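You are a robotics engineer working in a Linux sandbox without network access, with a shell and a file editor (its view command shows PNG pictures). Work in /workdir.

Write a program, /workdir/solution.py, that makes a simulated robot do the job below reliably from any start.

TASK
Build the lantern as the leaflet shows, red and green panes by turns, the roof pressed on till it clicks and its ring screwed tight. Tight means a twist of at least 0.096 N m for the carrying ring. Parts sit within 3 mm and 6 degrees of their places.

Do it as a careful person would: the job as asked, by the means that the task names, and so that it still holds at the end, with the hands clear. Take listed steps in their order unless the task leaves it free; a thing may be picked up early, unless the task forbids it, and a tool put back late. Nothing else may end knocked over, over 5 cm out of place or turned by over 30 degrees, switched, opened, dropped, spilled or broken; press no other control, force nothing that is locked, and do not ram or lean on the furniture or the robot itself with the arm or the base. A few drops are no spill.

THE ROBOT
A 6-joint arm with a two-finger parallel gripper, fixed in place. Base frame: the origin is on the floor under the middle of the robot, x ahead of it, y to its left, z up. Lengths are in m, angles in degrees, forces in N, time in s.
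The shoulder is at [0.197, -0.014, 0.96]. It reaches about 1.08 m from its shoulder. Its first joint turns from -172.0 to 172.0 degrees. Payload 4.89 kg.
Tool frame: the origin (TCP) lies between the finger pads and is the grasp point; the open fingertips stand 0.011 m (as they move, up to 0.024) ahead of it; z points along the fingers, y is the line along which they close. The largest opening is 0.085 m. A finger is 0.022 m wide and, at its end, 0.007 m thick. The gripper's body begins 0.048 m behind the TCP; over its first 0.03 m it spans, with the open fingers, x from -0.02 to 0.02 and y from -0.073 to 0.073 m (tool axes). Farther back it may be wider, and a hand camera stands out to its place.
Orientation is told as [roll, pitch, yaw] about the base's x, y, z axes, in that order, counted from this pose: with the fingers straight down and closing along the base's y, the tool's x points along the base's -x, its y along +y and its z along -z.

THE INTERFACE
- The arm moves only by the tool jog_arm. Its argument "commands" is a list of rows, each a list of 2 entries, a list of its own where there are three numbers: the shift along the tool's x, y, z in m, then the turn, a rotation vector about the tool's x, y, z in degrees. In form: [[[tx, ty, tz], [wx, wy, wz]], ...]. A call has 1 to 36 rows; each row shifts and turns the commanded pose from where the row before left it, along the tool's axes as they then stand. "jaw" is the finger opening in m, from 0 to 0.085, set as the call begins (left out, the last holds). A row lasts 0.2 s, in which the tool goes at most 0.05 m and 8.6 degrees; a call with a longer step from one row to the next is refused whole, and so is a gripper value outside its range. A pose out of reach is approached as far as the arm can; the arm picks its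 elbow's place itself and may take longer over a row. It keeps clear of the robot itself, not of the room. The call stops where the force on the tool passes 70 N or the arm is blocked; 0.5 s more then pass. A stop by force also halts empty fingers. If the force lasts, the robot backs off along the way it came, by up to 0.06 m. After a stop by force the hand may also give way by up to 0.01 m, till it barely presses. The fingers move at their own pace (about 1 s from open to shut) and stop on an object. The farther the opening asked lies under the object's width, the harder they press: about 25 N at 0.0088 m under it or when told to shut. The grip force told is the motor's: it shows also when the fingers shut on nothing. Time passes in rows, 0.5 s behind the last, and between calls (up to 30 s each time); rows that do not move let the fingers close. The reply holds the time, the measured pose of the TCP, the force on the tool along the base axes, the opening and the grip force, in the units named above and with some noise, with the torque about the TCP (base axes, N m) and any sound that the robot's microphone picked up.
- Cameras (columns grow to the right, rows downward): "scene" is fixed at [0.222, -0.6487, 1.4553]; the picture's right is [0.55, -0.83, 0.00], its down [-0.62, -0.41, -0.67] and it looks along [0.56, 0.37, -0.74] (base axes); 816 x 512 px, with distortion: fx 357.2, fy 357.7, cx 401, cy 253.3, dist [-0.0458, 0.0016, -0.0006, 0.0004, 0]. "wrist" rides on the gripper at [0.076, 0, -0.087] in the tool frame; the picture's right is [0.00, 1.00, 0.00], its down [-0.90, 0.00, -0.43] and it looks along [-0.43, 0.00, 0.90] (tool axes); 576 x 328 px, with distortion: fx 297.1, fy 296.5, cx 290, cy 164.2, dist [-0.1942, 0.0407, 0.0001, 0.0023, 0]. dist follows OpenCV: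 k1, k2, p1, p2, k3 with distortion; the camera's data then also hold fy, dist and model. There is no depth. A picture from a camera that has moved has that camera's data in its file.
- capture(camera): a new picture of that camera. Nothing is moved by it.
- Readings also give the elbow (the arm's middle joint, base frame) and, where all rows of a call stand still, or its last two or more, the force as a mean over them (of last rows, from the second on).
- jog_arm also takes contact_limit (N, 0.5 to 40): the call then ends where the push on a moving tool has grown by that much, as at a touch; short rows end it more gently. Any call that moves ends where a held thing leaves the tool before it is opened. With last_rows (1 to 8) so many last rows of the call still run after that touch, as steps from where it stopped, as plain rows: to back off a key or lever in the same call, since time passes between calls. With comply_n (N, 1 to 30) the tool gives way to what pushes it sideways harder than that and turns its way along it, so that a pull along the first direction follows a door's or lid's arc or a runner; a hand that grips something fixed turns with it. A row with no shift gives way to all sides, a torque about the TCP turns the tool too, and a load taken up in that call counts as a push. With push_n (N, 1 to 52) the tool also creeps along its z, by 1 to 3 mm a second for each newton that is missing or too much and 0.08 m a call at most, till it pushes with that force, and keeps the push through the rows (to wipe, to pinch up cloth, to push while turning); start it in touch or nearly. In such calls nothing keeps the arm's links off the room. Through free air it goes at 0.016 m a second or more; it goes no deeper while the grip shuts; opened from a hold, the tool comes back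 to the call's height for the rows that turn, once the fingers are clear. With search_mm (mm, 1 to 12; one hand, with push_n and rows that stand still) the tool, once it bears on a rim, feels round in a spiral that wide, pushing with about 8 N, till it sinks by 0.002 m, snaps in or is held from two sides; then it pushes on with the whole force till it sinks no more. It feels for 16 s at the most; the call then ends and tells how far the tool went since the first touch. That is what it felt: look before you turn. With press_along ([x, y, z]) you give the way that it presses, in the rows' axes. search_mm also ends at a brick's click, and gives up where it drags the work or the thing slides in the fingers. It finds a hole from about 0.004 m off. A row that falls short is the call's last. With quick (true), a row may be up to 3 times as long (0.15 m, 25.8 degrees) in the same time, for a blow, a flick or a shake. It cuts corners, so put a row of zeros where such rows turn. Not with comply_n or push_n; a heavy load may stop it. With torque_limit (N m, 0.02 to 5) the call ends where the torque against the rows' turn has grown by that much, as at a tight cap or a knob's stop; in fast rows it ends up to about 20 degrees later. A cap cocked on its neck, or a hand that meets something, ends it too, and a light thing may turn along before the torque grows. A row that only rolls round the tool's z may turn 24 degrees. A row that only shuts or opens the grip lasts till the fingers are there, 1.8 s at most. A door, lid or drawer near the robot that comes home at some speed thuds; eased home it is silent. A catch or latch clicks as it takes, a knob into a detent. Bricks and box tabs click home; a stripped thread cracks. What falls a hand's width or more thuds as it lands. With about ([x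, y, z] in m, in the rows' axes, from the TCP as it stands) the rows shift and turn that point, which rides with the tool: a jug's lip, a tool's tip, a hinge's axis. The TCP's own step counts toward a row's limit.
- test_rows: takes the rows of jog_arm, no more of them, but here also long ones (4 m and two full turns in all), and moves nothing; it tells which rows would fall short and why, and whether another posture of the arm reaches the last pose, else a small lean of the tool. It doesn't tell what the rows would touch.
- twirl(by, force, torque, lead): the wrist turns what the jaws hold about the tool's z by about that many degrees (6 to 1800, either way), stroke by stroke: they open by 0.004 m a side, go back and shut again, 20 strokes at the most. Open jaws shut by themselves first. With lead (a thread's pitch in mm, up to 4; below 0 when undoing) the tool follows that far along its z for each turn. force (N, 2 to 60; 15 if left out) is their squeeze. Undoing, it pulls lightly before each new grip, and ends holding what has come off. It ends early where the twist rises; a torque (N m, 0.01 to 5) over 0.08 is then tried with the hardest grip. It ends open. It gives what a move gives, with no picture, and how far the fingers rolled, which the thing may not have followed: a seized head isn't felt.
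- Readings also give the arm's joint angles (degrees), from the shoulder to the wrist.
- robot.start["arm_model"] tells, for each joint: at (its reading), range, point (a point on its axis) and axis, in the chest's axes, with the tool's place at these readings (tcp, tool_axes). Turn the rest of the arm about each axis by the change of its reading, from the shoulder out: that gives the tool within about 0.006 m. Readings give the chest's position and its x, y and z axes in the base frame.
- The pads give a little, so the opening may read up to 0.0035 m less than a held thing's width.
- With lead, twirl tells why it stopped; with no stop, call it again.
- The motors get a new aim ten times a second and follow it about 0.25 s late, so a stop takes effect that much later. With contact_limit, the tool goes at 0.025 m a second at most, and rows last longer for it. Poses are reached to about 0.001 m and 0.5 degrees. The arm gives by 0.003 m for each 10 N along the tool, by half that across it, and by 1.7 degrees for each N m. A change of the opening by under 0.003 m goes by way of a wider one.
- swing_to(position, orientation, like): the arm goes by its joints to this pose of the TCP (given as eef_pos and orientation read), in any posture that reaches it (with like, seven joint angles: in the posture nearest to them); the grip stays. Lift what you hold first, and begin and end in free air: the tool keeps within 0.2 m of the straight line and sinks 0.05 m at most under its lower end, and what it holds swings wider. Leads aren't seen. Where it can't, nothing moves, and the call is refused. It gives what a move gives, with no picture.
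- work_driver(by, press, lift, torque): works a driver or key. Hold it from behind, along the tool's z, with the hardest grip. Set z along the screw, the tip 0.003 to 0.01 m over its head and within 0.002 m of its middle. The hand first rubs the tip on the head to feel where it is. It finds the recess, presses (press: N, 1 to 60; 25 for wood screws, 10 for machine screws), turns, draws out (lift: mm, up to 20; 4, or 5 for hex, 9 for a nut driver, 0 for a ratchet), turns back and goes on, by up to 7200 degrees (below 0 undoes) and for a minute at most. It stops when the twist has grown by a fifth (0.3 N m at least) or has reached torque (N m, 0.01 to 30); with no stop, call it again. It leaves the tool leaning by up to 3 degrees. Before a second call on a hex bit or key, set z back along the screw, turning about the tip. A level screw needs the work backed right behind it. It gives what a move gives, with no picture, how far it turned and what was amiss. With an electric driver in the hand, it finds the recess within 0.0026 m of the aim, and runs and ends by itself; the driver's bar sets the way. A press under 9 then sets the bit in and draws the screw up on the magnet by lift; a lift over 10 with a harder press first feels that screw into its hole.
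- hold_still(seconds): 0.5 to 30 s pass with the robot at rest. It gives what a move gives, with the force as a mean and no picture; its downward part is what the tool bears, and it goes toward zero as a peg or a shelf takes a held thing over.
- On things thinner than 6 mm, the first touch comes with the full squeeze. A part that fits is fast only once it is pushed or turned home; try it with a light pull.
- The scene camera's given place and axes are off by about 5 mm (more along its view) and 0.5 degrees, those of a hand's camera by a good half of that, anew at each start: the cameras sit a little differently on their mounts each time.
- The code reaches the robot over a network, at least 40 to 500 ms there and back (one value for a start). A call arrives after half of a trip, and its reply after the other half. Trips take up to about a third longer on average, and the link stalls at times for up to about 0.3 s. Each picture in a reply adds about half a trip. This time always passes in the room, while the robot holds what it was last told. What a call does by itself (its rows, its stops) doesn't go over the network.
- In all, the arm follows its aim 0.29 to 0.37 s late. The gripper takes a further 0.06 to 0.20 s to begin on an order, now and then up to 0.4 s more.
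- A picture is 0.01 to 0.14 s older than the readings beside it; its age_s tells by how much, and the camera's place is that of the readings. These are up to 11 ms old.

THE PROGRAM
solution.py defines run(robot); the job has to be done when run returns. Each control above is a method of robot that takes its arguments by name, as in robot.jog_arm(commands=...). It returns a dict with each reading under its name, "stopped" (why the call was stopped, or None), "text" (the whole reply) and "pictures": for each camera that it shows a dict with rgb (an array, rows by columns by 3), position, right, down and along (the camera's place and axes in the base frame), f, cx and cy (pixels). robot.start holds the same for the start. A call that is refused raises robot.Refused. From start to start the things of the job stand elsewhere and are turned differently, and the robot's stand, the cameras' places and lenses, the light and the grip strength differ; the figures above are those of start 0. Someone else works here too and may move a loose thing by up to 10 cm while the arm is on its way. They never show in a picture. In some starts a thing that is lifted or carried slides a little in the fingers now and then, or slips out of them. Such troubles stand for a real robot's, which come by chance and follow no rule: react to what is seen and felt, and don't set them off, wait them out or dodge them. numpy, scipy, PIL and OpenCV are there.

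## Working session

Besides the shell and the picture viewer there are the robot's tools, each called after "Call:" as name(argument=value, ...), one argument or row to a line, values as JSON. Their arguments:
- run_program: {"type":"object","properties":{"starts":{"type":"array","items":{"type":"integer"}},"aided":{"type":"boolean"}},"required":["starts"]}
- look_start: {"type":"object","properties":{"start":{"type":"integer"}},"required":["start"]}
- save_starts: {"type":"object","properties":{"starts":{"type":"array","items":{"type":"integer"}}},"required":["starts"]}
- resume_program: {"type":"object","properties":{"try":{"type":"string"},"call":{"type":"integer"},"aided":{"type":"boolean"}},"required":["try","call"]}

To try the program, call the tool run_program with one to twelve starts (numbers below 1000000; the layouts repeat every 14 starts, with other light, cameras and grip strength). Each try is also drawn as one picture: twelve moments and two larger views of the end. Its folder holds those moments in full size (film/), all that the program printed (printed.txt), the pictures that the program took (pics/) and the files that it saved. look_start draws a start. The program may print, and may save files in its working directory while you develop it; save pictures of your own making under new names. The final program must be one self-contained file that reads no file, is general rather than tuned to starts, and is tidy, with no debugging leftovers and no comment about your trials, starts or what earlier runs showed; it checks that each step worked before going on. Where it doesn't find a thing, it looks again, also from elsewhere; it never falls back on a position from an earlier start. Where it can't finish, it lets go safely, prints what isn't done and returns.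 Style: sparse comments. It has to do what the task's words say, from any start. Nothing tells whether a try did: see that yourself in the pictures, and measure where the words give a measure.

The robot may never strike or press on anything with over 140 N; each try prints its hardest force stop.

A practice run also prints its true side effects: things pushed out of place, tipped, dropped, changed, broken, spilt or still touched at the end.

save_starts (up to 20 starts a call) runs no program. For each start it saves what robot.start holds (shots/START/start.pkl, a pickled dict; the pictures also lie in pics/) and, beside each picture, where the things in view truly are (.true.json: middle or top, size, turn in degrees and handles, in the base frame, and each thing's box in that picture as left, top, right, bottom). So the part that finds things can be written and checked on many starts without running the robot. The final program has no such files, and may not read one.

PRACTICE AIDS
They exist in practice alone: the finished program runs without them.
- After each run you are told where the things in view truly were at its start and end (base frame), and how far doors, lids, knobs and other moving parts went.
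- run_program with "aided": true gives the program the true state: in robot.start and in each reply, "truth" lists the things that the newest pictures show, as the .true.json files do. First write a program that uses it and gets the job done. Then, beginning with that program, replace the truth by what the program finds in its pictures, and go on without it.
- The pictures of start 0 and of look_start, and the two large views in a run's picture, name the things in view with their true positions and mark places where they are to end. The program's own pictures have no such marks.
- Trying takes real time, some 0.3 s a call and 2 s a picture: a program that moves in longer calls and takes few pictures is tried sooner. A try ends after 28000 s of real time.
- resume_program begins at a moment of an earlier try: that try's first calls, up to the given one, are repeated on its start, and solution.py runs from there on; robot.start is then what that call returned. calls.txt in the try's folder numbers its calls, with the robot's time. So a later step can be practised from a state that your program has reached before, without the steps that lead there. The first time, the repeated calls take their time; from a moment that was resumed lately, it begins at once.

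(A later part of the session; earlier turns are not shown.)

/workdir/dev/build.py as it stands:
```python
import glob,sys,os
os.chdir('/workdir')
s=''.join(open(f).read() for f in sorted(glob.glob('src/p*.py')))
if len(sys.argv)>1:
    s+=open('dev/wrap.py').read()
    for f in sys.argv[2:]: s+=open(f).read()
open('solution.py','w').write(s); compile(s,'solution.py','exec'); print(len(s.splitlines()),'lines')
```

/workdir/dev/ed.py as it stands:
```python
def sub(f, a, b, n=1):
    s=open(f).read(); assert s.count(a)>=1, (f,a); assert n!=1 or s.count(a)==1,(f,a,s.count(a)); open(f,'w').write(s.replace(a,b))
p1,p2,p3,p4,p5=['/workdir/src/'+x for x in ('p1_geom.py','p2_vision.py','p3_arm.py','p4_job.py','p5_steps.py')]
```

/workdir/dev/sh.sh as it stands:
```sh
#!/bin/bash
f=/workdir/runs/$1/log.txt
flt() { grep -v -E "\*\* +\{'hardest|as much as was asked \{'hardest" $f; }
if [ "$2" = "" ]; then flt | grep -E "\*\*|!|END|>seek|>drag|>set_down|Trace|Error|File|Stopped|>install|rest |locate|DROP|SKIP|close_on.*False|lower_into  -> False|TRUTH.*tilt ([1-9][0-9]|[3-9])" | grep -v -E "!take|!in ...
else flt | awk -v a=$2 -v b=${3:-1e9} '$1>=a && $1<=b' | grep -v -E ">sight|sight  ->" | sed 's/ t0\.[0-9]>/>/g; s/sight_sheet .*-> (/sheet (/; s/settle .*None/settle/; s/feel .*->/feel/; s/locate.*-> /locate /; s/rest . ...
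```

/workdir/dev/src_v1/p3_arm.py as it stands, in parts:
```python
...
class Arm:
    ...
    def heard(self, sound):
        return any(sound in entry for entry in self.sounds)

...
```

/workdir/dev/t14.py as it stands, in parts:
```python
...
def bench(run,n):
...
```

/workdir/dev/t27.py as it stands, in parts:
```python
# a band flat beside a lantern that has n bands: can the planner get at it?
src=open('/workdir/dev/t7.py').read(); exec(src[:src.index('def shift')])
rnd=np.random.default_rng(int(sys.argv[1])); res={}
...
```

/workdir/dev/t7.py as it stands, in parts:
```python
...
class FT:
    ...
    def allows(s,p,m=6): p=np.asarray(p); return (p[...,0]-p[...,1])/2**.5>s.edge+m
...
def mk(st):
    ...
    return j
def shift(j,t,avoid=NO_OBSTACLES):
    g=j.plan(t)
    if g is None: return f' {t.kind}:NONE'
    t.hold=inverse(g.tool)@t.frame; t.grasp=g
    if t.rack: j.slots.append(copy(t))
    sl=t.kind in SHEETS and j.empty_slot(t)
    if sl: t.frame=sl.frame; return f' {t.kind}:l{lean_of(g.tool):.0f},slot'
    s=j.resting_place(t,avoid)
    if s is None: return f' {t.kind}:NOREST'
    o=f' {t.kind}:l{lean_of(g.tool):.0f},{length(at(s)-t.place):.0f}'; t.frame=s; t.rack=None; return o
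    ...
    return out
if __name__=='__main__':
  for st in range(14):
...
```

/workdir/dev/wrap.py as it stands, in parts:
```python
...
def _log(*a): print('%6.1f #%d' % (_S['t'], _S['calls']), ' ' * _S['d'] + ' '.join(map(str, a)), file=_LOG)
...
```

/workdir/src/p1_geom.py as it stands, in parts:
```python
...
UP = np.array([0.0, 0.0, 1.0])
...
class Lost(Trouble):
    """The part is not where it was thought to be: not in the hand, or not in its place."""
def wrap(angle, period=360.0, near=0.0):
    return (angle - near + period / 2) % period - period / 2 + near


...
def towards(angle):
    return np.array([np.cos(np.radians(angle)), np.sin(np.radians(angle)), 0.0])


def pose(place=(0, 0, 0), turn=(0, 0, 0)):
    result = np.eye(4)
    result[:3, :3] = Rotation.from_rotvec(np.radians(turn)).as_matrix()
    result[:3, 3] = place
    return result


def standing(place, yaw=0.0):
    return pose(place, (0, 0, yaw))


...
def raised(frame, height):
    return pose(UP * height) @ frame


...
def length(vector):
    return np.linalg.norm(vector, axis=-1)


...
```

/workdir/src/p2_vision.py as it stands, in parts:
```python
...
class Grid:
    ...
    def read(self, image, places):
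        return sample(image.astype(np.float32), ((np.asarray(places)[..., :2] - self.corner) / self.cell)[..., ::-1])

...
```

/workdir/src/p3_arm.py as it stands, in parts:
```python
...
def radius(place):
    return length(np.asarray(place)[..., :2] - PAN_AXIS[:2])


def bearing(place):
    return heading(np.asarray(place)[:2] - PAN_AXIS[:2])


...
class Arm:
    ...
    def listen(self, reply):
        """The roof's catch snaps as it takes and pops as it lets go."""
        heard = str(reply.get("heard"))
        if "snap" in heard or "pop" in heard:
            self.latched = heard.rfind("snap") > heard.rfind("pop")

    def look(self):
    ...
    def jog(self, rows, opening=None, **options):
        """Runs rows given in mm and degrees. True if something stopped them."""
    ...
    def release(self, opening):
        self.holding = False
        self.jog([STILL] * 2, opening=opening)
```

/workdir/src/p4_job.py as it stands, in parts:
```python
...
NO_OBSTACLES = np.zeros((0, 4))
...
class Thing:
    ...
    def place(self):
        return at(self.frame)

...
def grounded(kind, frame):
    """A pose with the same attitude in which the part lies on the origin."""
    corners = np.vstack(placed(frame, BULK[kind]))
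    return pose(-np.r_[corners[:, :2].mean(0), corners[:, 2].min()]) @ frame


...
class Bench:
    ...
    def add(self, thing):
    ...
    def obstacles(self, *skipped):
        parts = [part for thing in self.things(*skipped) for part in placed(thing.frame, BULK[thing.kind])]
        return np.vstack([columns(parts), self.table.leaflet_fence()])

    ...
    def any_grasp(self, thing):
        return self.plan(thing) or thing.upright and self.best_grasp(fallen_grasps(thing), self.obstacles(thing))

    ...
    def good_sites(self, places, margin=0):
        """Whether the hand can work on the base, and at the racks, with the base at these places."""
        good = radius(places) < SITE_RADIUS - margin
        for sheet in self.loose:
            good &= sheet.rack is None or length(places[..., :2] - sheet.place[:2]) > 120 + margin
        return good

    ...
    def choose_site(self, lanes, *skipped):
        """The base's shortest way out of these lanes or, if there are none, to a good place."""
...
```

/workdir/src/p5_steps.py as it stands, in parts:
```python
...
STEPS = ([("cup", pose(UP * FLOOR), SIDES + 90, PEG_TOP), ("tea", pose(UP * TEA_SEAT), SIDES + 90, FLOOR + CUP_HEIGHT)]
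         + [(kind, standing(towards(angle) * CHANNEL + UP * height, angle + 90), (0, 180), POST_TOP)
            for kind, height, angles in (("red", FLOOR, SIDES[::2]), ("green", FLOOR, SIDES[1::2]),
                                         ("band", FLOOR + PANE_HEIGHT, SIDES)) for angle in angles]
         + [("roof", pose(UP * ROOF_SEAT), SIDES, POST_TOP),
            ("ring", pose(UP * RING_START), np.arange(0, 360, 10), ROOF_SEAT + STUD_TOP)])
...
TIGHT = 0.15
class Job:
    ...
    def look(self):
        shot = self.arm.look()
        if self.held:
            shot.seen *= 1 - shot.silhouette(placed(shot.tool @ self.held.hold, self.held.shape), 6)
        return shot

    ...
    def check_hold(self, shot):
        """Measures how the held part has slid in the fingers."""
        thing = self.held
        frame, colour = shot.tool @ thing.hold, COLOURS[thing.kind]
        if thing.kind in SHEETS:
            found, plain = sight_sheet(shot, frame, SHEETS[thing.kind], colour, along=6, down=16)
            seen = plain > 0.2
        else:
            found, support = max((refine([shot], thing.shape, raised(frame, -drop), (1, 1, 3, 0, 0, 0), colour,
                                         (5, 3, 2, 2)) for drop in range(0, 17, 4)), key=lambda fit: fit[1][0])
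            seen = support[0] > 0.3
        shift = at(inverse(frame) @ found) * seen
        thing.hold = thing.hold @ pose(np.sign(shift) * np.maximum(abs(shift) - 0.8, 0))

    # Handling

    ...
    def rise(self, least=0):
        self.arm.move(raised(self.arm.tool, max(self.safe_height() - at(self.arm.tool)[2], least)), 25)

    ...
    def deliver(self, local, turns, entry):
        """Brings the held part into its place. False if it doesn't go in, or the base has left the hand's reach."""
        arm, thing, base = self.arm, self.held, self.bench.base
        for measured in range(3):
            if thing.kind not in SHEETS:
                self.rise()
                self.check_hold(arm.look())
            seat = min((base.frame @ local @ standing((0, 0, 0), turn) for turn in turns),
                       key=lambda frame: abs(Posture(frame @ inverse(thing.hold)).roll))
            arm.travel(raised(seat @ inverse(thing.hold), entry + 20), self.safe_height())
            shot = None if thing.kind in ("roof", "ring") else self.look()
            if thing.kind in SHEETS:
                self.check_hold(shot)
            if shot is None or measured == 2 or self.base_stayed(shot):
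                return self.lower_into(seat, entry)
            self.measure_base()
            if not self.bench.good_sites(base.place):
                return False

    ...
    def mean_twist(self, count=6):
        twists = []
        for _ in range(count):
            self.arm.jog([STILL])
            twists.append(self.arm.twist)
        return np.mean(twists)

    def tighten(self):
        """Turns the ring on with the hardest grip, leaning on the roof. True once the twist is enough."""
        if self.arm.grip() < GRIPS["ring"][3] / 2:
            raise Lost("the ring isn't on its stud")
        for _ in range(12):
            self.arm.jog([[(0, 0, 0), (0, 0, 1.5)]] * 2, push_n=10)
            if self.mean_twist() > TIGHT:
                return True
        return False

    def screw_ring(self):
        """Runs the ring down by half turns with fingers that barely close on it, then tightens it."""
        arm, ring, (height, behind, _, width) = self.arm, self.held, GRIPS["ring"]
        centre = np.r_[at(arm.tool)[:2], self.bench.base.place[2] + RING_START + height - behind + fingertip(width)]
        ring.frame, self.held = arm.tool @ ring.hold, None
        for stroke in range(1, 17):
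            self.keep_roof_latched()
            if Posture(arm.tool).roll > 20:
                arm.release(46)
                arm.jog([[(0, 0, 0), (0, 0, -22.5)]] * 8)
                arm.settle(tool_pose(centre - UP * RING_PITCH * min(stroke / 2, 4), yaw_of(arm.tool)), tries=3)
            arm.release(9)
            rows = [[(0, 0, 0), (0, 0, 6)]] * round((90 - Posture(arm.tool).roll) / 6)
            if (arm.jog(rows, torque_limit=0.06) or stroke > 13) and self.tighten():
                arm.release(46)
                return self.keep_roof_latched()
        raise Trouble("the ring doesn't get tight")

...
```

View /workdir/v/a.png

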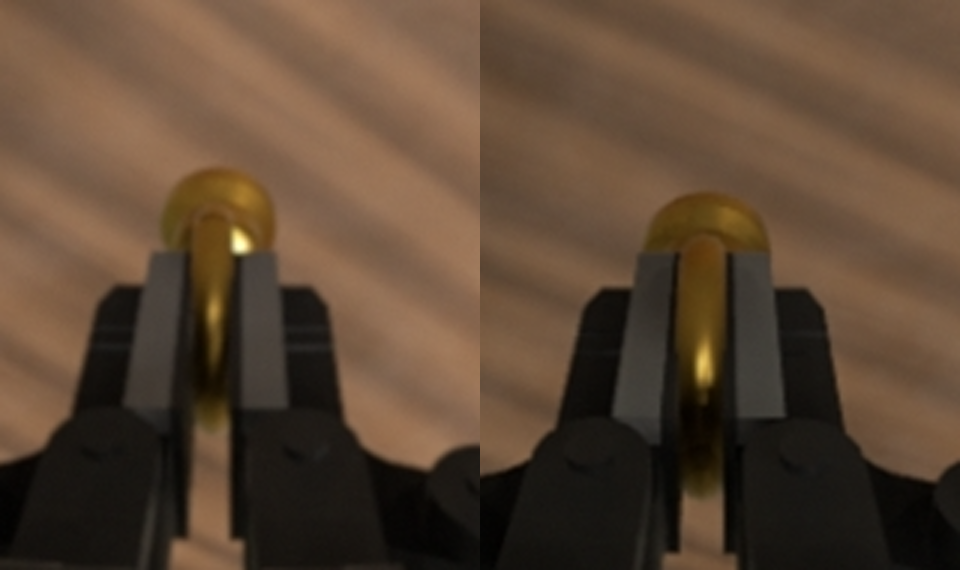

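```bash
cd /workdir && cat > dev/t28.py <<'EOF'
# a ring lying near a finished lantern: can the planner get at it?
src=open('/workdir/dev/t7.py').read(); exec(src[:src.index('def shift')])
def finished(st,rnd):
    j=mk(st)
    if not j.good_sites(j.base.place):
        j.loose=[t for t in j.loose if t.kind not in('cup','tea')]
        j.base.frame=standing([*j.choose_site(NO_OBSTACLES)[-1],740],0)
    j.base.frame=standing(j.base.place,rnd.uniform(0,60))
    for kind,local,turns,rim in STEPS[:-1]:
        t=next((t for t in j.loose if t.kind==kind),None)
        if t is None: t=Thing(kind); j.loose.append(t)
        t.frame=j.base.frame@local; j.add(t)
    j.loose=[Thing('ring')]
    return j
def cases(seed,n):
    rnd=np.random.default_rng(seed)
    while n:
        st=rnd.integers(14); j=finished(st,rnd); t=j.loose[0]; d=rnd.uniform(95,190); a=rnd.uniform(0,360)
        p=j.base.place+towards(bearing(j.base.place)+a)*d; ob=j.obstacles(t,j.base,*j.built)
        if not j.table.allows(p,20) or (length(ob[:,:2]-p[:2])-ob[:,2]).min()<20: continue
        t.frame=standing(p,rnd.uniform(0,360))@grounded('ring',pose(turn=(101,0,0))); n-=1
        yield st,d,a,j,t
if __name__=='__main__':
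    for st,d,a,j,t in cases(int(sys.argv[1]),25):
        print('ok' if j.any_grasp(t) else 'NONE',st,'d%.0f a%.0f r%.0f'%(d,wrap(a),radius(t.place)))
EOF
nproc; for k in 1 2 3 4; do python3 dev/t28.py $k > /tmp/t28_$k.txt 2>&1 & done; wait; cat /tmp/t28_*.txt | grep -c ok; cat /tmp/t28_*.txt | grep -v ok | tr '\n' ';'
```

```text
2
90
NONE 6 d109 a-18 r851;NONE 2 d107 a-96 r787;NONE 3 d113 a20 r900;NONE 3 d132 a-9 r964;NONE 6 d106 a7 r883;NONE 6 d105 a21 r857;NONE 13 d96 a53 r803;NONE 12 d101 a67 r747;NONE 4 d123 a1 r930;NONE 5 d152 a-23 r975;
```

```bash
cd /workdir && python3 dev/ins.py 037 | cut -c1-110; grep -B3 -A4 ">tighten" runs/037_start136/log.txt | sed -E 's/ +/ /g' | cut -c1-130; t=$(grep ">tighten" runs/037_start136/log.txt | head -1 | awk '{print $1}'); awk -v t=$t '$1>=t-5 && $1<=t+4' runs/037_start136/joints.txt | sed -E 's/\[[-0-9., ]{30,}\]//' | cut -c1-120; N=12 dev/sh.sh 037_start140; N=8 dev/sh.sh 037_start143
```

```text
037 136 283.4 green first [-0.2 -0.9] z158.3 after [-0.3  0.4 78.3] dt10  297.2 #177    **  {'the too True
037 137 569.5 band first [ 0.8 -0.1] z63.8 after [-1.2  0.6 34.1] dt5 it sank and bears again, or  True
037 137 700.9 band first [-0.7 -0.3] z62.0 after [-0.2  1.  33.7] dt12 it sank and bears again, or  True
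037 139 459.4 band first [-0.8  0.1] z63.0 after [-1.5 -0.8 33.6] dt12 it sank and bears again, or  True
037 140 585.0 band first [-0.3 -0.4] z62.1 after None   False
037 145 384.4 red first [-1.6 -1.2] z157.4 after [ 0.3  0.2 76.6] dt11  402.5 #226    **  {'the too True
037 147 433.9 band first [-1.2  0.4] z61.9 after [-1.5 -0.3 33.1] dt5 it sank and bears again, or  True
037 147 531.4 band first [-0.2  0.6] z62.6 after [-0.8 -0.6 33.1] dt12 it sank and bears again, or  True
145
 699.0 #413 settle <602.4 -258.6 948.6 y54.6 t0.0> -> None miss[ 0.19 0.03 -0.14]
 714.8 #420 settle <602.4 -258.6 948.6 y54.4 t0.0> -> None miss[ 0.28 0.87 -0.54]
 720.6 #422 ** stopped in row 18: the torque grew by the amount asked {} <603.0 -258.7 949.0 y-41.0 t0.2> w8.8
 720.6 #422 >tighten 
 721.6 #423 ** stopped in row 1: the held thing left the tool {} <602.9 -258.8 949.0 y-40.6 t0.1> w6.0
 721.6 #423 grip -> 6.00 
 728.2 #430 mean_twist -> 0.42 
 728.2 #430 tighten -> True 
716.5 #421 <602.1 -259.5 949.1 y54.1 t0.1>  w9.5 F[0.09, 0.03, -0.1] T[0.01, 0.01, 0.02] 
720.6 #422 <603.0 -258.7 949.0 y-41.0 t0.2>  w8.8 F[0.4, -0.8, 0.1] T[0.02, -0.01, 0.05] stopped in row 18: the torque g
721.6 #423 <602.9 -258.8 949.0 y-40.6 t0.1>  w6.0 F[0.4, -0.11, 0.17] T[0.01, -0.04, 0.07] stopped in row 1: the held th
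722.7 #424 <602.9 -258.8 949.0 y-42.8 t0.1>  w6.2 F[-2.4, 2.5, 12.5] T[0.03, 0.12, 0.49] 
723.6 #425 <602.9 -258.8 949.0 y-42.9 t0.1>  w6.2 F[-2.45, 1.57, 13.44] T[0.01, 0.11, 0.45] 
724.6 #426 <602.9 -258.8 949.0 y-42.9 t0.1>  w6.2 F[-2.17, 1.46, 13.05] T[0.04, 0.07, 0.44] 
>cup@49 >tea@86 >red@126 >red@168 >red@207 >green@251 >green@284 >green@325 >band@363 >band@398 
 415 #225 **  9: the held thing left the tool {} <485.0 -414.1 907.6 y-40.6> w0.3
 438 #234 locate (0.73,<430.3 -441.8 758.0 y-44.9 t90.0>) 
 438 #234 rest band@<430.3 -441.8 757.6 y-44.9 t90.0> mid[ 420.38 -451.75 757.57]
 466 #241 close_on True 
 467 #242 >set_down 
 511 #258 locate (0.82,<431.5 -596.4 742.0 y62.5 t90.0>) 
 511 #258 rest band@<431.5 -596.4 741.6 y62.5 t90.0> mid[ 443.9 -602.84 741.57]
 539 #267 close_on True 
 541 #268 >set_down 
 602 #297 lower_into -> False 
 602 #297 >set_down 
 20 #16 >drag_base [ 910.2 -387.24]
 34 #18 >seek_base 
 61 #34 >drag_base [ 850.2 -411.24]
 96 #53 >seek_base 
 121 #69 >drag_base [ 790.2 -363.24]
>cup@164 
 187 #99 >set_down 
>tea@245 
```

```bash
cd /workdir && N=24 dev/sh.sh 037_start140 565 640; echo; t=$(grep "lower_into  -> False" runs/037_start143/log.txt | awk '{print int($1)}'); N=22 dev/sh.sh 037_start143 $((t-25)) $((t+22))
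```

```text
 567.0 #277 snap 49
 567.0 #277 sheet (<442.7 -604.3 740.1 y-207.6>,0.85) d[-0.8 1. 0. ]
 569.4 #278 settle miss[-0.26 0.52 -0.27]
 571.9 #279 feel False <443.4 -604.1 773.1 y-27.7> F[-0.1 -0.3 -0.8]
 576.0 #282 settle miss[-0.79 0.03 -0.17]
 578.0 #283 grip -> 2.90 
 578.0 #283 close_on (<442.7 -604.3 773.9 y-27.6>,16,2.90,True) -> True 
 579.7 #284 >deliver <26.8 46.5 80.0 y-210.0>,(0,180),30.00
 585.0 #286 snap 50
 585.0 #286 sheet (<701.6 -298.4 871.1 y-202.5>,0.68) d[ 0.2 -0. 0. ]
 585.0 #286 refine <680.9 -348.6 740.1 y7.4> [0.91] d<0.3 0.0 0.0 y0.0>
 585.0 #286 base_stayed -> True 
 585.0 #286 >lower_into <701.3 -299.1 820.1 y-202.6>,30.00
 588.0 #288 settle miss[0.33 0.26 0.3 ]
 593.0 #291 feel True <701.7 -298.8 882.2 y-22.6> F[-0.2 -0.8 1.2]
 593.0 #292 snap 51
 593.0 #292 sheet (<703.6 -299.6 845.8 y-202.6>,0.78) d[-2.8 0. -2.5]
 598.8 #295 feel True <701.7 -299.0 868.9 y-22.5> F[0.1 0.2 0.6]
 602.5 #297 grip -> 2.90 
 602.5 #297 lower_into -> False 
 602.5 #297 deliver -> False 
 602.5 #297 >set_down 
 607.1 #299 snap 52
 607.1 #299 sheet (<456.0 -418.4 763.8 y-225.2>,0.65) d[ 2.6 0. -14.5]

 426.4 #235 settle miss[-0.24 0.26 0.34]
 429.7 #237 feel True <929.1 -86.4 823.5 y-45.1 t15.3> F[-0.3 0.7 0.8]
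 429.7 #238 snap 52
 429.7 #238 sheet (<931.9 -89.8 757.0 y-225.1>,1.00) d[-0.8 0. -0.5]
 447.3 #239 ** {'the tool went since the first touch': [0.0024, -0.0019, -0.0001]} <932.0 -88.3 823.2 y-45.5 t15.2> w2.8
 449.9 #241 grip -> 2.80 
 449.9 #241 lower_into -> False 
 449.9 #241 resting_place red@<1017.6 0.1 748.3 y-225.1>,[] -> <802.2 -219.2 740.3 y-196.5> 
 455.5 #243 settle miss[0.01 0.41 0.21]
 460.2 #245 feel True <798.2 -219.4 806.4 y-16.5 t15.0> F[0.3 1.4 1.3]
 461.8 #246 let_go -> None F[0.11 0.02 0.15]
 463.6 #247 >grip red@<802.2 -219.2 740.3 y-196.5>
 466.4 #249 snap 53
 466.4 #249 sheet (<801.3 -220.3 740.3 y-196.5>,1.00) d[0.6 1.25 0. ]
 469.5 #251 settle miss[ 0.3 0.45 -0.29]
```

```bash
cd /workdir && python3 - <<'EOF'
exec(open('dev/ed.py').read())
sub(p5,'''        for _ in range(12):
            self.arm.jog([[(0, 0, 0), (0, 0, 1.5)]] * 2, push_n=10)
            if self.mean_twist() > TIGHT:
                return True
''','''        for _ in range(24):
            if self.mean_twist() > TIGHT:
                return True
            self.arm.jog([[(0, 0, 0), (0, 0, 0.75)]] * 2, push_n=10)
''')
sub(p5,'''        """Measures how the held part has slid in the fingers."""''','''        """Measures how the held part has slid in the fingers; returns how far."""''')
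sub(p5,'''np.maximum(abs(shift) - 0.8, 0))
''','''np.maximum(abs(shift) - 0.8, 0))
        return length(shift)
''')
sub(p5,'''                self.rise()
                self.check_hold(arm.look())
''','''                self.rise()
                if self.check_hold(arm.look()) > 4 and thing.kind == "ring":
                    return False
''')
sub(p5,'''"""Brings the held part into its place. False if it doesn't go in, or the base has left the hand's reach."""''','''"""Brings the held part into its place. False if it is badly held or doesn't go in, or the base is too far."""''')
sub(p5,'''            arm.release(9)
''','''            arm.release(9)
            if "thud" in arm.heard:
                raise Lost("the ring fell off")
''')
sub(p3,'''        heard = str(reply.get("heard"))
        if "snap" in heard or "pop" in heard:
            self.latched = heard.rfind("snap") > heard.rfind("pop")
''','''        self.heard = str(reply.get("heard"))
        if "snap" in self.heard or "pop" in self.heard:
            self.latched = self.heard.rfind("snap") > self.heard.rfind("pop")
''')
EOF
cat > dev/x_ring.py <<'EOF'
# roof and ring only; the ring is first gripped too high (as after a slide), then once set beside its stud
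_X = {'high': False, 'off': False}
_grip0, _close0, _lower = Job.grip, Job.close_on, Job.lower_into
del STEPS[2:-2]
def _grip2(self, thing, sighted=True):
    high = thing.kind == 'ring' and not _X['high']
    if high:
        _X['high'] = True; h = 6 + abs(self.bench.base.place[0] * 100) % 9
        Job.close_on = lambda s, g: _close0(s, g._replace(tool=raised(g.tool, h)))
    _grip0(self, thing, sighted); Job.close_on = _close0
    if high: thing.hold = thing.hold @ pose(UP * h); _log('DROP slide', h)
def _lower2(self, seat, entry):
    if self.held.kind == 'ring' and not _X['off']:
        _X['off'] = True; _log('DROP off stud')
        seat = pose(towards(abs(self.bench.base.place[1] * 1000) % 360) * 4.5) @ seat
    return _lower(self, seat, entry)
Job.grip, Job.lower_into = _grip2, _lower2
EOF
python3 dev/build.py dev dev/x_ring.py; awk 'length>120' src/*.py
```

```text
1862 lines
```

Call:
run_program(
  starts=[0,5,6,9,11,12],
  aided=true,
)

```text
start 0: the program ran to its end; ended at 641 s after 308 calls; force stops 0; side effects: ln ring on the floor; picture: runs/038_start0/film.png
truly, at the start (base frame, m): lantern base middle [0.681, -0.349, 0.795], turned -113.0 degrees; red glass pane middle [0.841, -0.035, 0.779], turned -45.0 degrees; red glass pane middle [0.813, -0.064, 0.779], turned -45.0 degrees; green glass pane middle [0.785, -0.092, 0.779], turned -45.0 degrees; red glass pane middle [0.757, -0.12, 0.779], turned -45.0 degrees; green glass pane middle [0.728, -0.148, 0.779], turned -45.0 degrees; green glass pane middle [0.7, -0.177, 0.779], turned -45.0 degrees; pierced band middle [0.46, -0.417, 0.762], turned -45.0 degrees; pierced band middle [0.431, -0.445, 0.762], turned -45.0 degrees; pierced band middle [0.403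, -0.474, 0.762], turned -45.0 degrees; pierced band middle [0.375, -0.502, 0.762], turned -45.0 degrees; pierced band middle [0.346, -0.53, 0.762], turned -45.0 degrees; pierced band middle [0.318, -0.559, 0.762], turned -45.0 degrees; candle cup middle [0.898, -0.125, 0.765], turned -2.0 degrees; tea light middle [0.859, -0.205, 0.748], turned -41.0 degrees; lantern roof middle [0.6, -0.54, 0.777], turned 127.0 degrees
truly, at the end (base frame, m): lantern base middle [0.681, -0.349, 0.795], turned -113.0 degrees; red glass pane middle [0.841, -0.035, 0.779], turned -45.0 degrees; red glass pane middle [0.813, -0.064, 0.779], turned -45.0 degrees; green glass pane middle [0.785, -0.092, 0.779], turned -45.0 degrees; red glass pane middle [0.757, -0.12, 0.779], turned -45.0 degrees; green glass pane middle [0.728, -0.148, 0.779], turned -45.0 degrees; green glass pane middle [0.7, -0.177, 0.779], turned -45.0 degrees; pierced band middle [0.46, -0.417, 0.762], turned -45.0 degrees; pierced band middle [0.431, -0.445, 0.762], turned -45.0 degrees; pierced band middle [0.403, -0.474, 0.762], turned -45.0 degrees; pierced band middle [0.375, -0.502, 0.762], turned -45.0 degrees; pierced band middle [0.346, -0.53, 0.762], turned -45.0 degrees; pierced band middle [0.318, -0.559, 0.762], turned -45.0 degrees; lantern roof middle [0.681, -0.349, 0.879], turned 128.0 degrees; carrying ring middle [0.316, 0.466, 0.007], turned 21.0 degrees; leaflet middle [0.867, -0.701, 0.873], turned -139.0 degrees
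Stopped: could not find the carrying ring. Not fitted: carrying ring.

start 5: the program ran to its end; ended at 596 s after 283 calls; force stops 0; side effects: ln ring on the floor; picture: runs/038_start5/film.png
truly, at the start (base frame, m): lantern base middle [0.874, -0.329, 0.795], turned 91.0 degrees; red glass pane middle [1.018, 0.071, 0.779], turned -45.0 degrees; red glass pane middle [0.99, 0.042, 0.779], turned -45.0 degrees; green glass pane middle [0.962, 0.014, 0.779], turned -45.0 degrees; red glass pane middle [0.933, -0.014, 0.779], turned -45.0 degrees; green glass pane middle [0.905, -0.042, 0.779], turned -45.0 degrees; green glass pane middle [0.877, -0.071, 0.779], turned -45.0 degrees; pierced band middle [0.636, -0.311, 0.762], turned -45.0 degrees; pierced band middle [0.608, -0.339, 0.762], turned -45.0 degrees; pierced band middle [0.58, -0.368, 0.762], turned -45.0 degrees; pierced band middle [0.552, -0.396, 0.762], turned -45.0 degrees; pierced band middle [0.523, -0.424, 0.762], turned -45.0 degrees; pierced band middle [0.495, -0.453, 0.762], turned -45.0 degrees; candle cup middle [0.796, -0.196, 0.765], turned -33.0 degrees; tea light middle [0.972, -0.116, 0.748], turned -51.0 degrees; lantern roof middle [0.735, -0.478, 0.777], turned 23.0 degrees
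truly, at the end (base frame, m): lantern base middle [0.813, -0.323, 0.795], turned 70.0 degrees; red glass pane middle [1.018, 0.071, 0.779], turned -45.0 degrees; red glass pane middle [0.99, 0.042, 0.779], turned -45.0 degrees; green glass pane middle [0.962, 0.014, 0.779], turned -45.0 degrees; red glass pane middle [0.933, -0.014, 0.779], turned -45.0 degrees; green glass pane middle [0.905, -0.042, 0.779], turned -45.0 degrees; green glass pane middle [0.877, -0.071, 0.779], turned -45.0 degrees; pierced band middle [0.636, -0.311, 0.762], turned -45.0 degrees; pierced band middle [0.608, -0.339, 0.762], turned -45.0 degrees; pierced band middle [0.58, -0.368, 0.762], turned -45.0 degrees; pierced band middle [0.552, -0.396, 0.762], turned -45.0 degrees; pierced band middle [0.523, -0.424, 0.762], turned -45.0 degrees; pierced band middle [0.495, -0.453, 0.762], turned -45.0 degrees; candle cup middle [0.813, -0.323, 0.783], turned -38.0 degrees; tea light middle [0.813, -0.324, 0.809], turned -64.0 degrees; lantern roof middle [0.813, -0.323, 0.879], turned 10.0 degrees
Stopped: could not find the carrying ring. Not fitted: carrying ring.

start 6: the program ran to its end; ended at 499 s after 260 calls; force stops 0; side effects: none; picture: runs/038_start6/film.png
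truly, at the start (base frame, m): lantern base middle [0.763, -0.296, 0.795], turned -38.0 degrees; red glass pane middle [0.948, 0.0, 0.779], turned -45.0 degrees; red glass pane middle [0.919, -0.028, 0.779], turned -45.0 degrees; green glass pane middle [0.891, -0.057, 0.779], turned -45.0 degrees; red glass pane middle [0.863, -0.085, 0.779], turned -45.0 degrees; green glass pane middle [0.834, -0.113, 0.779], turned -45.0 degrees; green glass pane middle [0.806, -0.141, 0.779], turned -45.0 degrees; pierced band middle [0.566, -0.382, 0.762], turned -45.0 degrees; pierced band middle [0.537, -0.41, 0.762], turned -45.0 degrees; pierced band middle [0.509, -0.438, 0.762], turned -45.0 degrees; pierced band middle [0.481, -0.467, 0.762], turned -45.0 degrees; pierced band middle [0.453, -0.495, 0.762], turned -45.0 degrees; pierced band middle [0.424, -0.523, 0.762], turned -45.0 degrees; candle cup middle [0.981, -0.288, 0.765], turned -101.0 degrees; tea light middle [0.967, -0.182, 0.748], turned 154.0 degrees; lantern roof middle [0.618, -0.559, 0.777], turned 113.0 degrees
truly, at the end (base frame, m): lantern base middle [0.763, -0.296, 0.795], turned -38.0 degrees; red glass pane middle [0.948, 0.0, 0.779], turned -45.0 degrees; red glass pane middle [0.919, -0.028, 0.779], turned -45.0 degrees; green glass pane middle [0.891, -0.057, 0.779], turned -45.0 degrees; red glass pane middle [0.863, -0.085, 0.779], turned -45.0 degrees; green glass pane middle [0.834, -0.113, 0.779], turned -45.0 degrees; green glass pane middle [0.806, -0.141, 0.779], turned -45.0 degrees; pierced band middle [0.566, -0.382, 0.762], turned -45.0 degrees; pierced band middle [0.537, -0.41, 0.762], turned -45.0 degrees; pierced band middle [0.509, -0.438, 0.762], turned -45.0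 degrees; pierced band middle [0.481, -0.467, 0.762], turned -45.0 degrees; pierced band middle [0.453, -0.495, 0.762], turned -45.0 degrees; pierced band middle [0.424, -0.523, 0.762], turned -45.0 degrees; candle cup middle [0.762, -0.296, 0.783], turned -91.0 degrees; lantern roof middle [0.763, -0.296, 0.879], turned 142.0 degrees; leaflet middle [0.968, -0.578, 0.873], turned -130.0 degrees
Stopped: could not find the carrying ring. Not fitted: carrying ring.

start 9: the program ran to its end; ended at 482 s after 246 calls; force stops 0; side effects: ln ring on the floor; picture: runs/038_start9/film.png
truly, at the start (base frame, m): lantern base middle [0.748, -0.218, 0.795], turned 151.0 degrees; red glass pane middle [1.018, 0.071, 0.779], turned -45.0 degrees; red glass pane middle [0.99, 0.042, 0.779], turned -45.0 degrees; green glass pane middle [0.962, 0.014, 0.779], turned -45.0 degrees; red glass pane middle [0.933, -0.014, 0.779], turned -45.0 degrees; green glass pane middle [0.905, -0.042, 0.779], turned -45.0 degrees; green glass pane middle [0.877, -0.071, 0.779], turned -45.0 degrees; pierced band middle [0.636, -0.311, 0.762], turned -45.0 degrees; pierced band middle [0.608, -0.339, 0.762], turned -45.0 degrees; pierced band middle [0.58, -0.368, 0.762], turned -45.0 degrees; pierced band middle [0.552, -0.396, 0.762], turned -45.0 degrees; pierced band middle [0.523, -0.424, 0.762], turned -45.0 degrees; pierced band middle [0.495, -0.453, 0.762], turned -45.0 degrees; candle cup middle [0.896, -0.425, 0.765], turned -104.0 degrees; tea light middle [0.911, -0.247, 0.748], turned 19.0 degrees; lantern roof middle [0.711, -0.488, 0.777], turned -150.0 degrees
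truly, at the end (base frame, m): lantern base middle [0.748, -0.218, 0.795], turned 151.0 degrees; red glass pane middle [1.018, 0.071, 0.779], turned -45.0 degrees; red glass pane middle [0.99, 0.042, 0.779], turned -45.0 degrees; green glass pane middle [0.962, 0.014, 0.779], turned -45.0 degrees; red glass pane middle [0.933, -0.014, 0.779], turned -45.0 degrees; green glass pane middle [0.905, -0.042, 0.779], turned -45.0 degrees; green glass pane middle [0.877, -0.071, 0.779], turned -45.0 degrees; pierced band middle [0.636, -0.311, 0.762], turned -45.0 degrees; pierced band middle [0.608, -0.339, 0.762], turned -45.0 degrees; pierced band middle [0.58, -0.368, 0.762], turned -45.0 degrees; pierced band middle [0.552, -0.396, 0.762], turned -45.0 degrees; pierced band middle [0.523, -0.424, 0.762], turned -45.0 degrees; pierced band middle [0.495, -0.453, 0.762], turned -45.0 degrees; candle cup middle [0.747, -0.219, 0.783], turned -76.0 degrees; lantern roof middle [0.748, -0.218, 0.879], turned -149.0 degrees; carrying ring middle [0.665, 0.357, 0.007], turned 138.0 degrees
Stopped: could not find the carrying ring. Not fitted: carrying ring.

start 11: the program ran to its end; ended at 818 s after 459 calls; force stops 0; side effects: none; picture: runs/038_start11/film.png
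truly, at the start (base frame, m): lantern base middle [0.807, -0.208, 0.795], turned 92.0 degrees; red glass pane middle [0.912, 0.106, 0.779], turned -45.0 degrees; red glass pane middle [0.884, 0.078, 0.779], turned -45.0 degrees; green glass pane middle [0.856, 0.049, 0.779], turned -45.0 degrees; red glass pane middle [0.827, 0.021, 0.779], turned -45.0 degrees; green glass pane middle [0.799, -0.007, 0.779], turned -45.0 degrees; green glass pane middle [0.771, -0.035, 0.779], turned -45.0 degrees; pierced band middle [0.53, -0.276, 0.762], turned -45.0 degrees; pierced band middle [0.502, -0.304, 0.762], turned -45.0 degrees; pierced band middle [0.474, -0.332, 0.762], turned -45.0 degrees; pierced band middle [0.445, -0.361, 0.762], turned -45.0 degrees; pierced band middle [0.417, -0.389, 0.762], turned -45.0 degrees; pierced band middle [0.389, -0.417, 0.762], turned -45.0 degrees; candle cup middle [0.659, -0.392, 0.765], turned -144.0 degrees; tea light middle [1.037, 0.06, 0.748], turned 75.0 degrees; lantern roof middle [0.634, -0.598, 0.777], turned 60.0 degrees
truly, at the end (base frame, m): lantern base middle [0.714, -0.184, 0.795], turned 90.0 degrees; red glass pane middle [0.912, 0.106, 0.779], turned -45.0 degrees; red glass pane middle [0.884, 0.078, 0.779], turned -45.0 degrees; green glass pane middle [0.856, 0.049, 0.779], turned -45.0 degrees; red glass pane middle [0.827, 0.021, 0.779], turned -45.0 degrees; green glass pane middle [0.799, -0.007, 0.779], turned -45.0 degrees; green glass pane middle [0.771, -0.035, 0.779], turned -45.0 degrees; pierced band middle [0.53, -0.276, 0.762], turned -45.0 degrees; pierced band middle [0.502, -0.304, 0.762], turned -45.0 degrees; pierced band middle [0.474, -0.332, 0.762], turned -45.0 degrees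; pierced band middle [0.445, -0.361, 0.762], turned -45.0 degrees; candle cup middle [0.714, -0.184, 0.783], turned -110.0 degrees; lantern roof middle [0.714, -0.184, 0.879], turned 91.0 degrees; carrying ring middle [0.714, -0.184, 0.933], turned 70.0 degrees; leaflet middle [0.966, -0.384, 0.873], turned -132.0 degrees

start 12: the program ran to its end; ended at 523 s after 257 calls; force stops 0; side effects: ln ring is still touched; picture: runs/038_start12/film.png
truly, at the start (base frame, m): lantern base middle [0.75, -0.146, 0.795], turned 3.0 degrees; red glass pane middle [1.018, 0.071, 0.779], turned -45.0 degrees; red glass pane middle [0.99, 0.042, 0.779], turned -45.0 degrees; green glass pane middle [0.962, 0.014, 0.779], turned -45.0 degrees; red glass pane middle [0.933, -0.014, 0.779], turned -45.0 degrees; green glass pane middle [0.905, -0.042, 0.779], turned -45.0 degrees; green glass pane middle [0.877, -0.071, 0.779], turned -45.0 degrees; pierced band middle [0.636, -0.311, 0.762], turned -45.0 degrees; pierced band middle [0.608, -0.339, 0.762], turned -45.0 degrees; pierced band middle [0.58, -0.368, 0.762], turned -45.0 degrees; pierced band middle [0.552, -0.396, 0.762], turned -45.0 degrees; pierced band middle [0.523, -0.424, 0.762], turned -45.0 degrees; pierced band middle [0.495, -0.453, 0.762], turned -45.0 degrees; candle cup middle [0.929, -0.266, 0.765], turned 127.0 degrees; tea light middle [0.95, -0.158, 0.748], turned -144.0 degrees; lantern roof middle [0.693, -0.456, 0.777], turned 123.0 degrees
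truly, at the end (base frame, m): lantern base middle [0.738, -0.24, 0.795], turned 8.0 degrees; red glass pane middle [1.018, 0.071, 0.779], turned -45.0 degrees; red glass pane middle [0.99, 0.042, 0.779], turned -45.0 degrees; green glass pane middle [0.962, 0.014, 0.779], turned -45.0 degrees; red glass pane middle [0.933, -0.014, 0.779], turned -45.0 degrees; green glass pane middle [0.905, -0.042, 0.779], turned -45.0 degrees; green glass pane middle [0.877, -0.071, 0.779], turned -45.0 degrees; pierced band middle [0.636, -0.311, 0.762], turned -45.0 degrees; pierced band middle [0.608, -0.339, 0.762], turned -45.0 degrees; pierced band middle [0.58, -0.368, 0.762], turned -45.0 degrees; pierced band middle [0.552, -0.396, 0.762], turned -45.0 degrees; pierced band middle [0.523, -0.424, 0.762], turned -45.0 degrees; pierced band middle [0.495, -0.453, 0.762], turned -45.0 degrees; candle cup middle [0.737, -0.24, 0.783], turned 122.0 degrees; lantern roof middle [0.738, -0.24, 0.879], turned 128.0 degrees; carrying ring middle [0.085, -0.06, 0.147], turned 161.0 degrees
Stopped: could not find the carrying ring. Not fitted: carrying ring.
```

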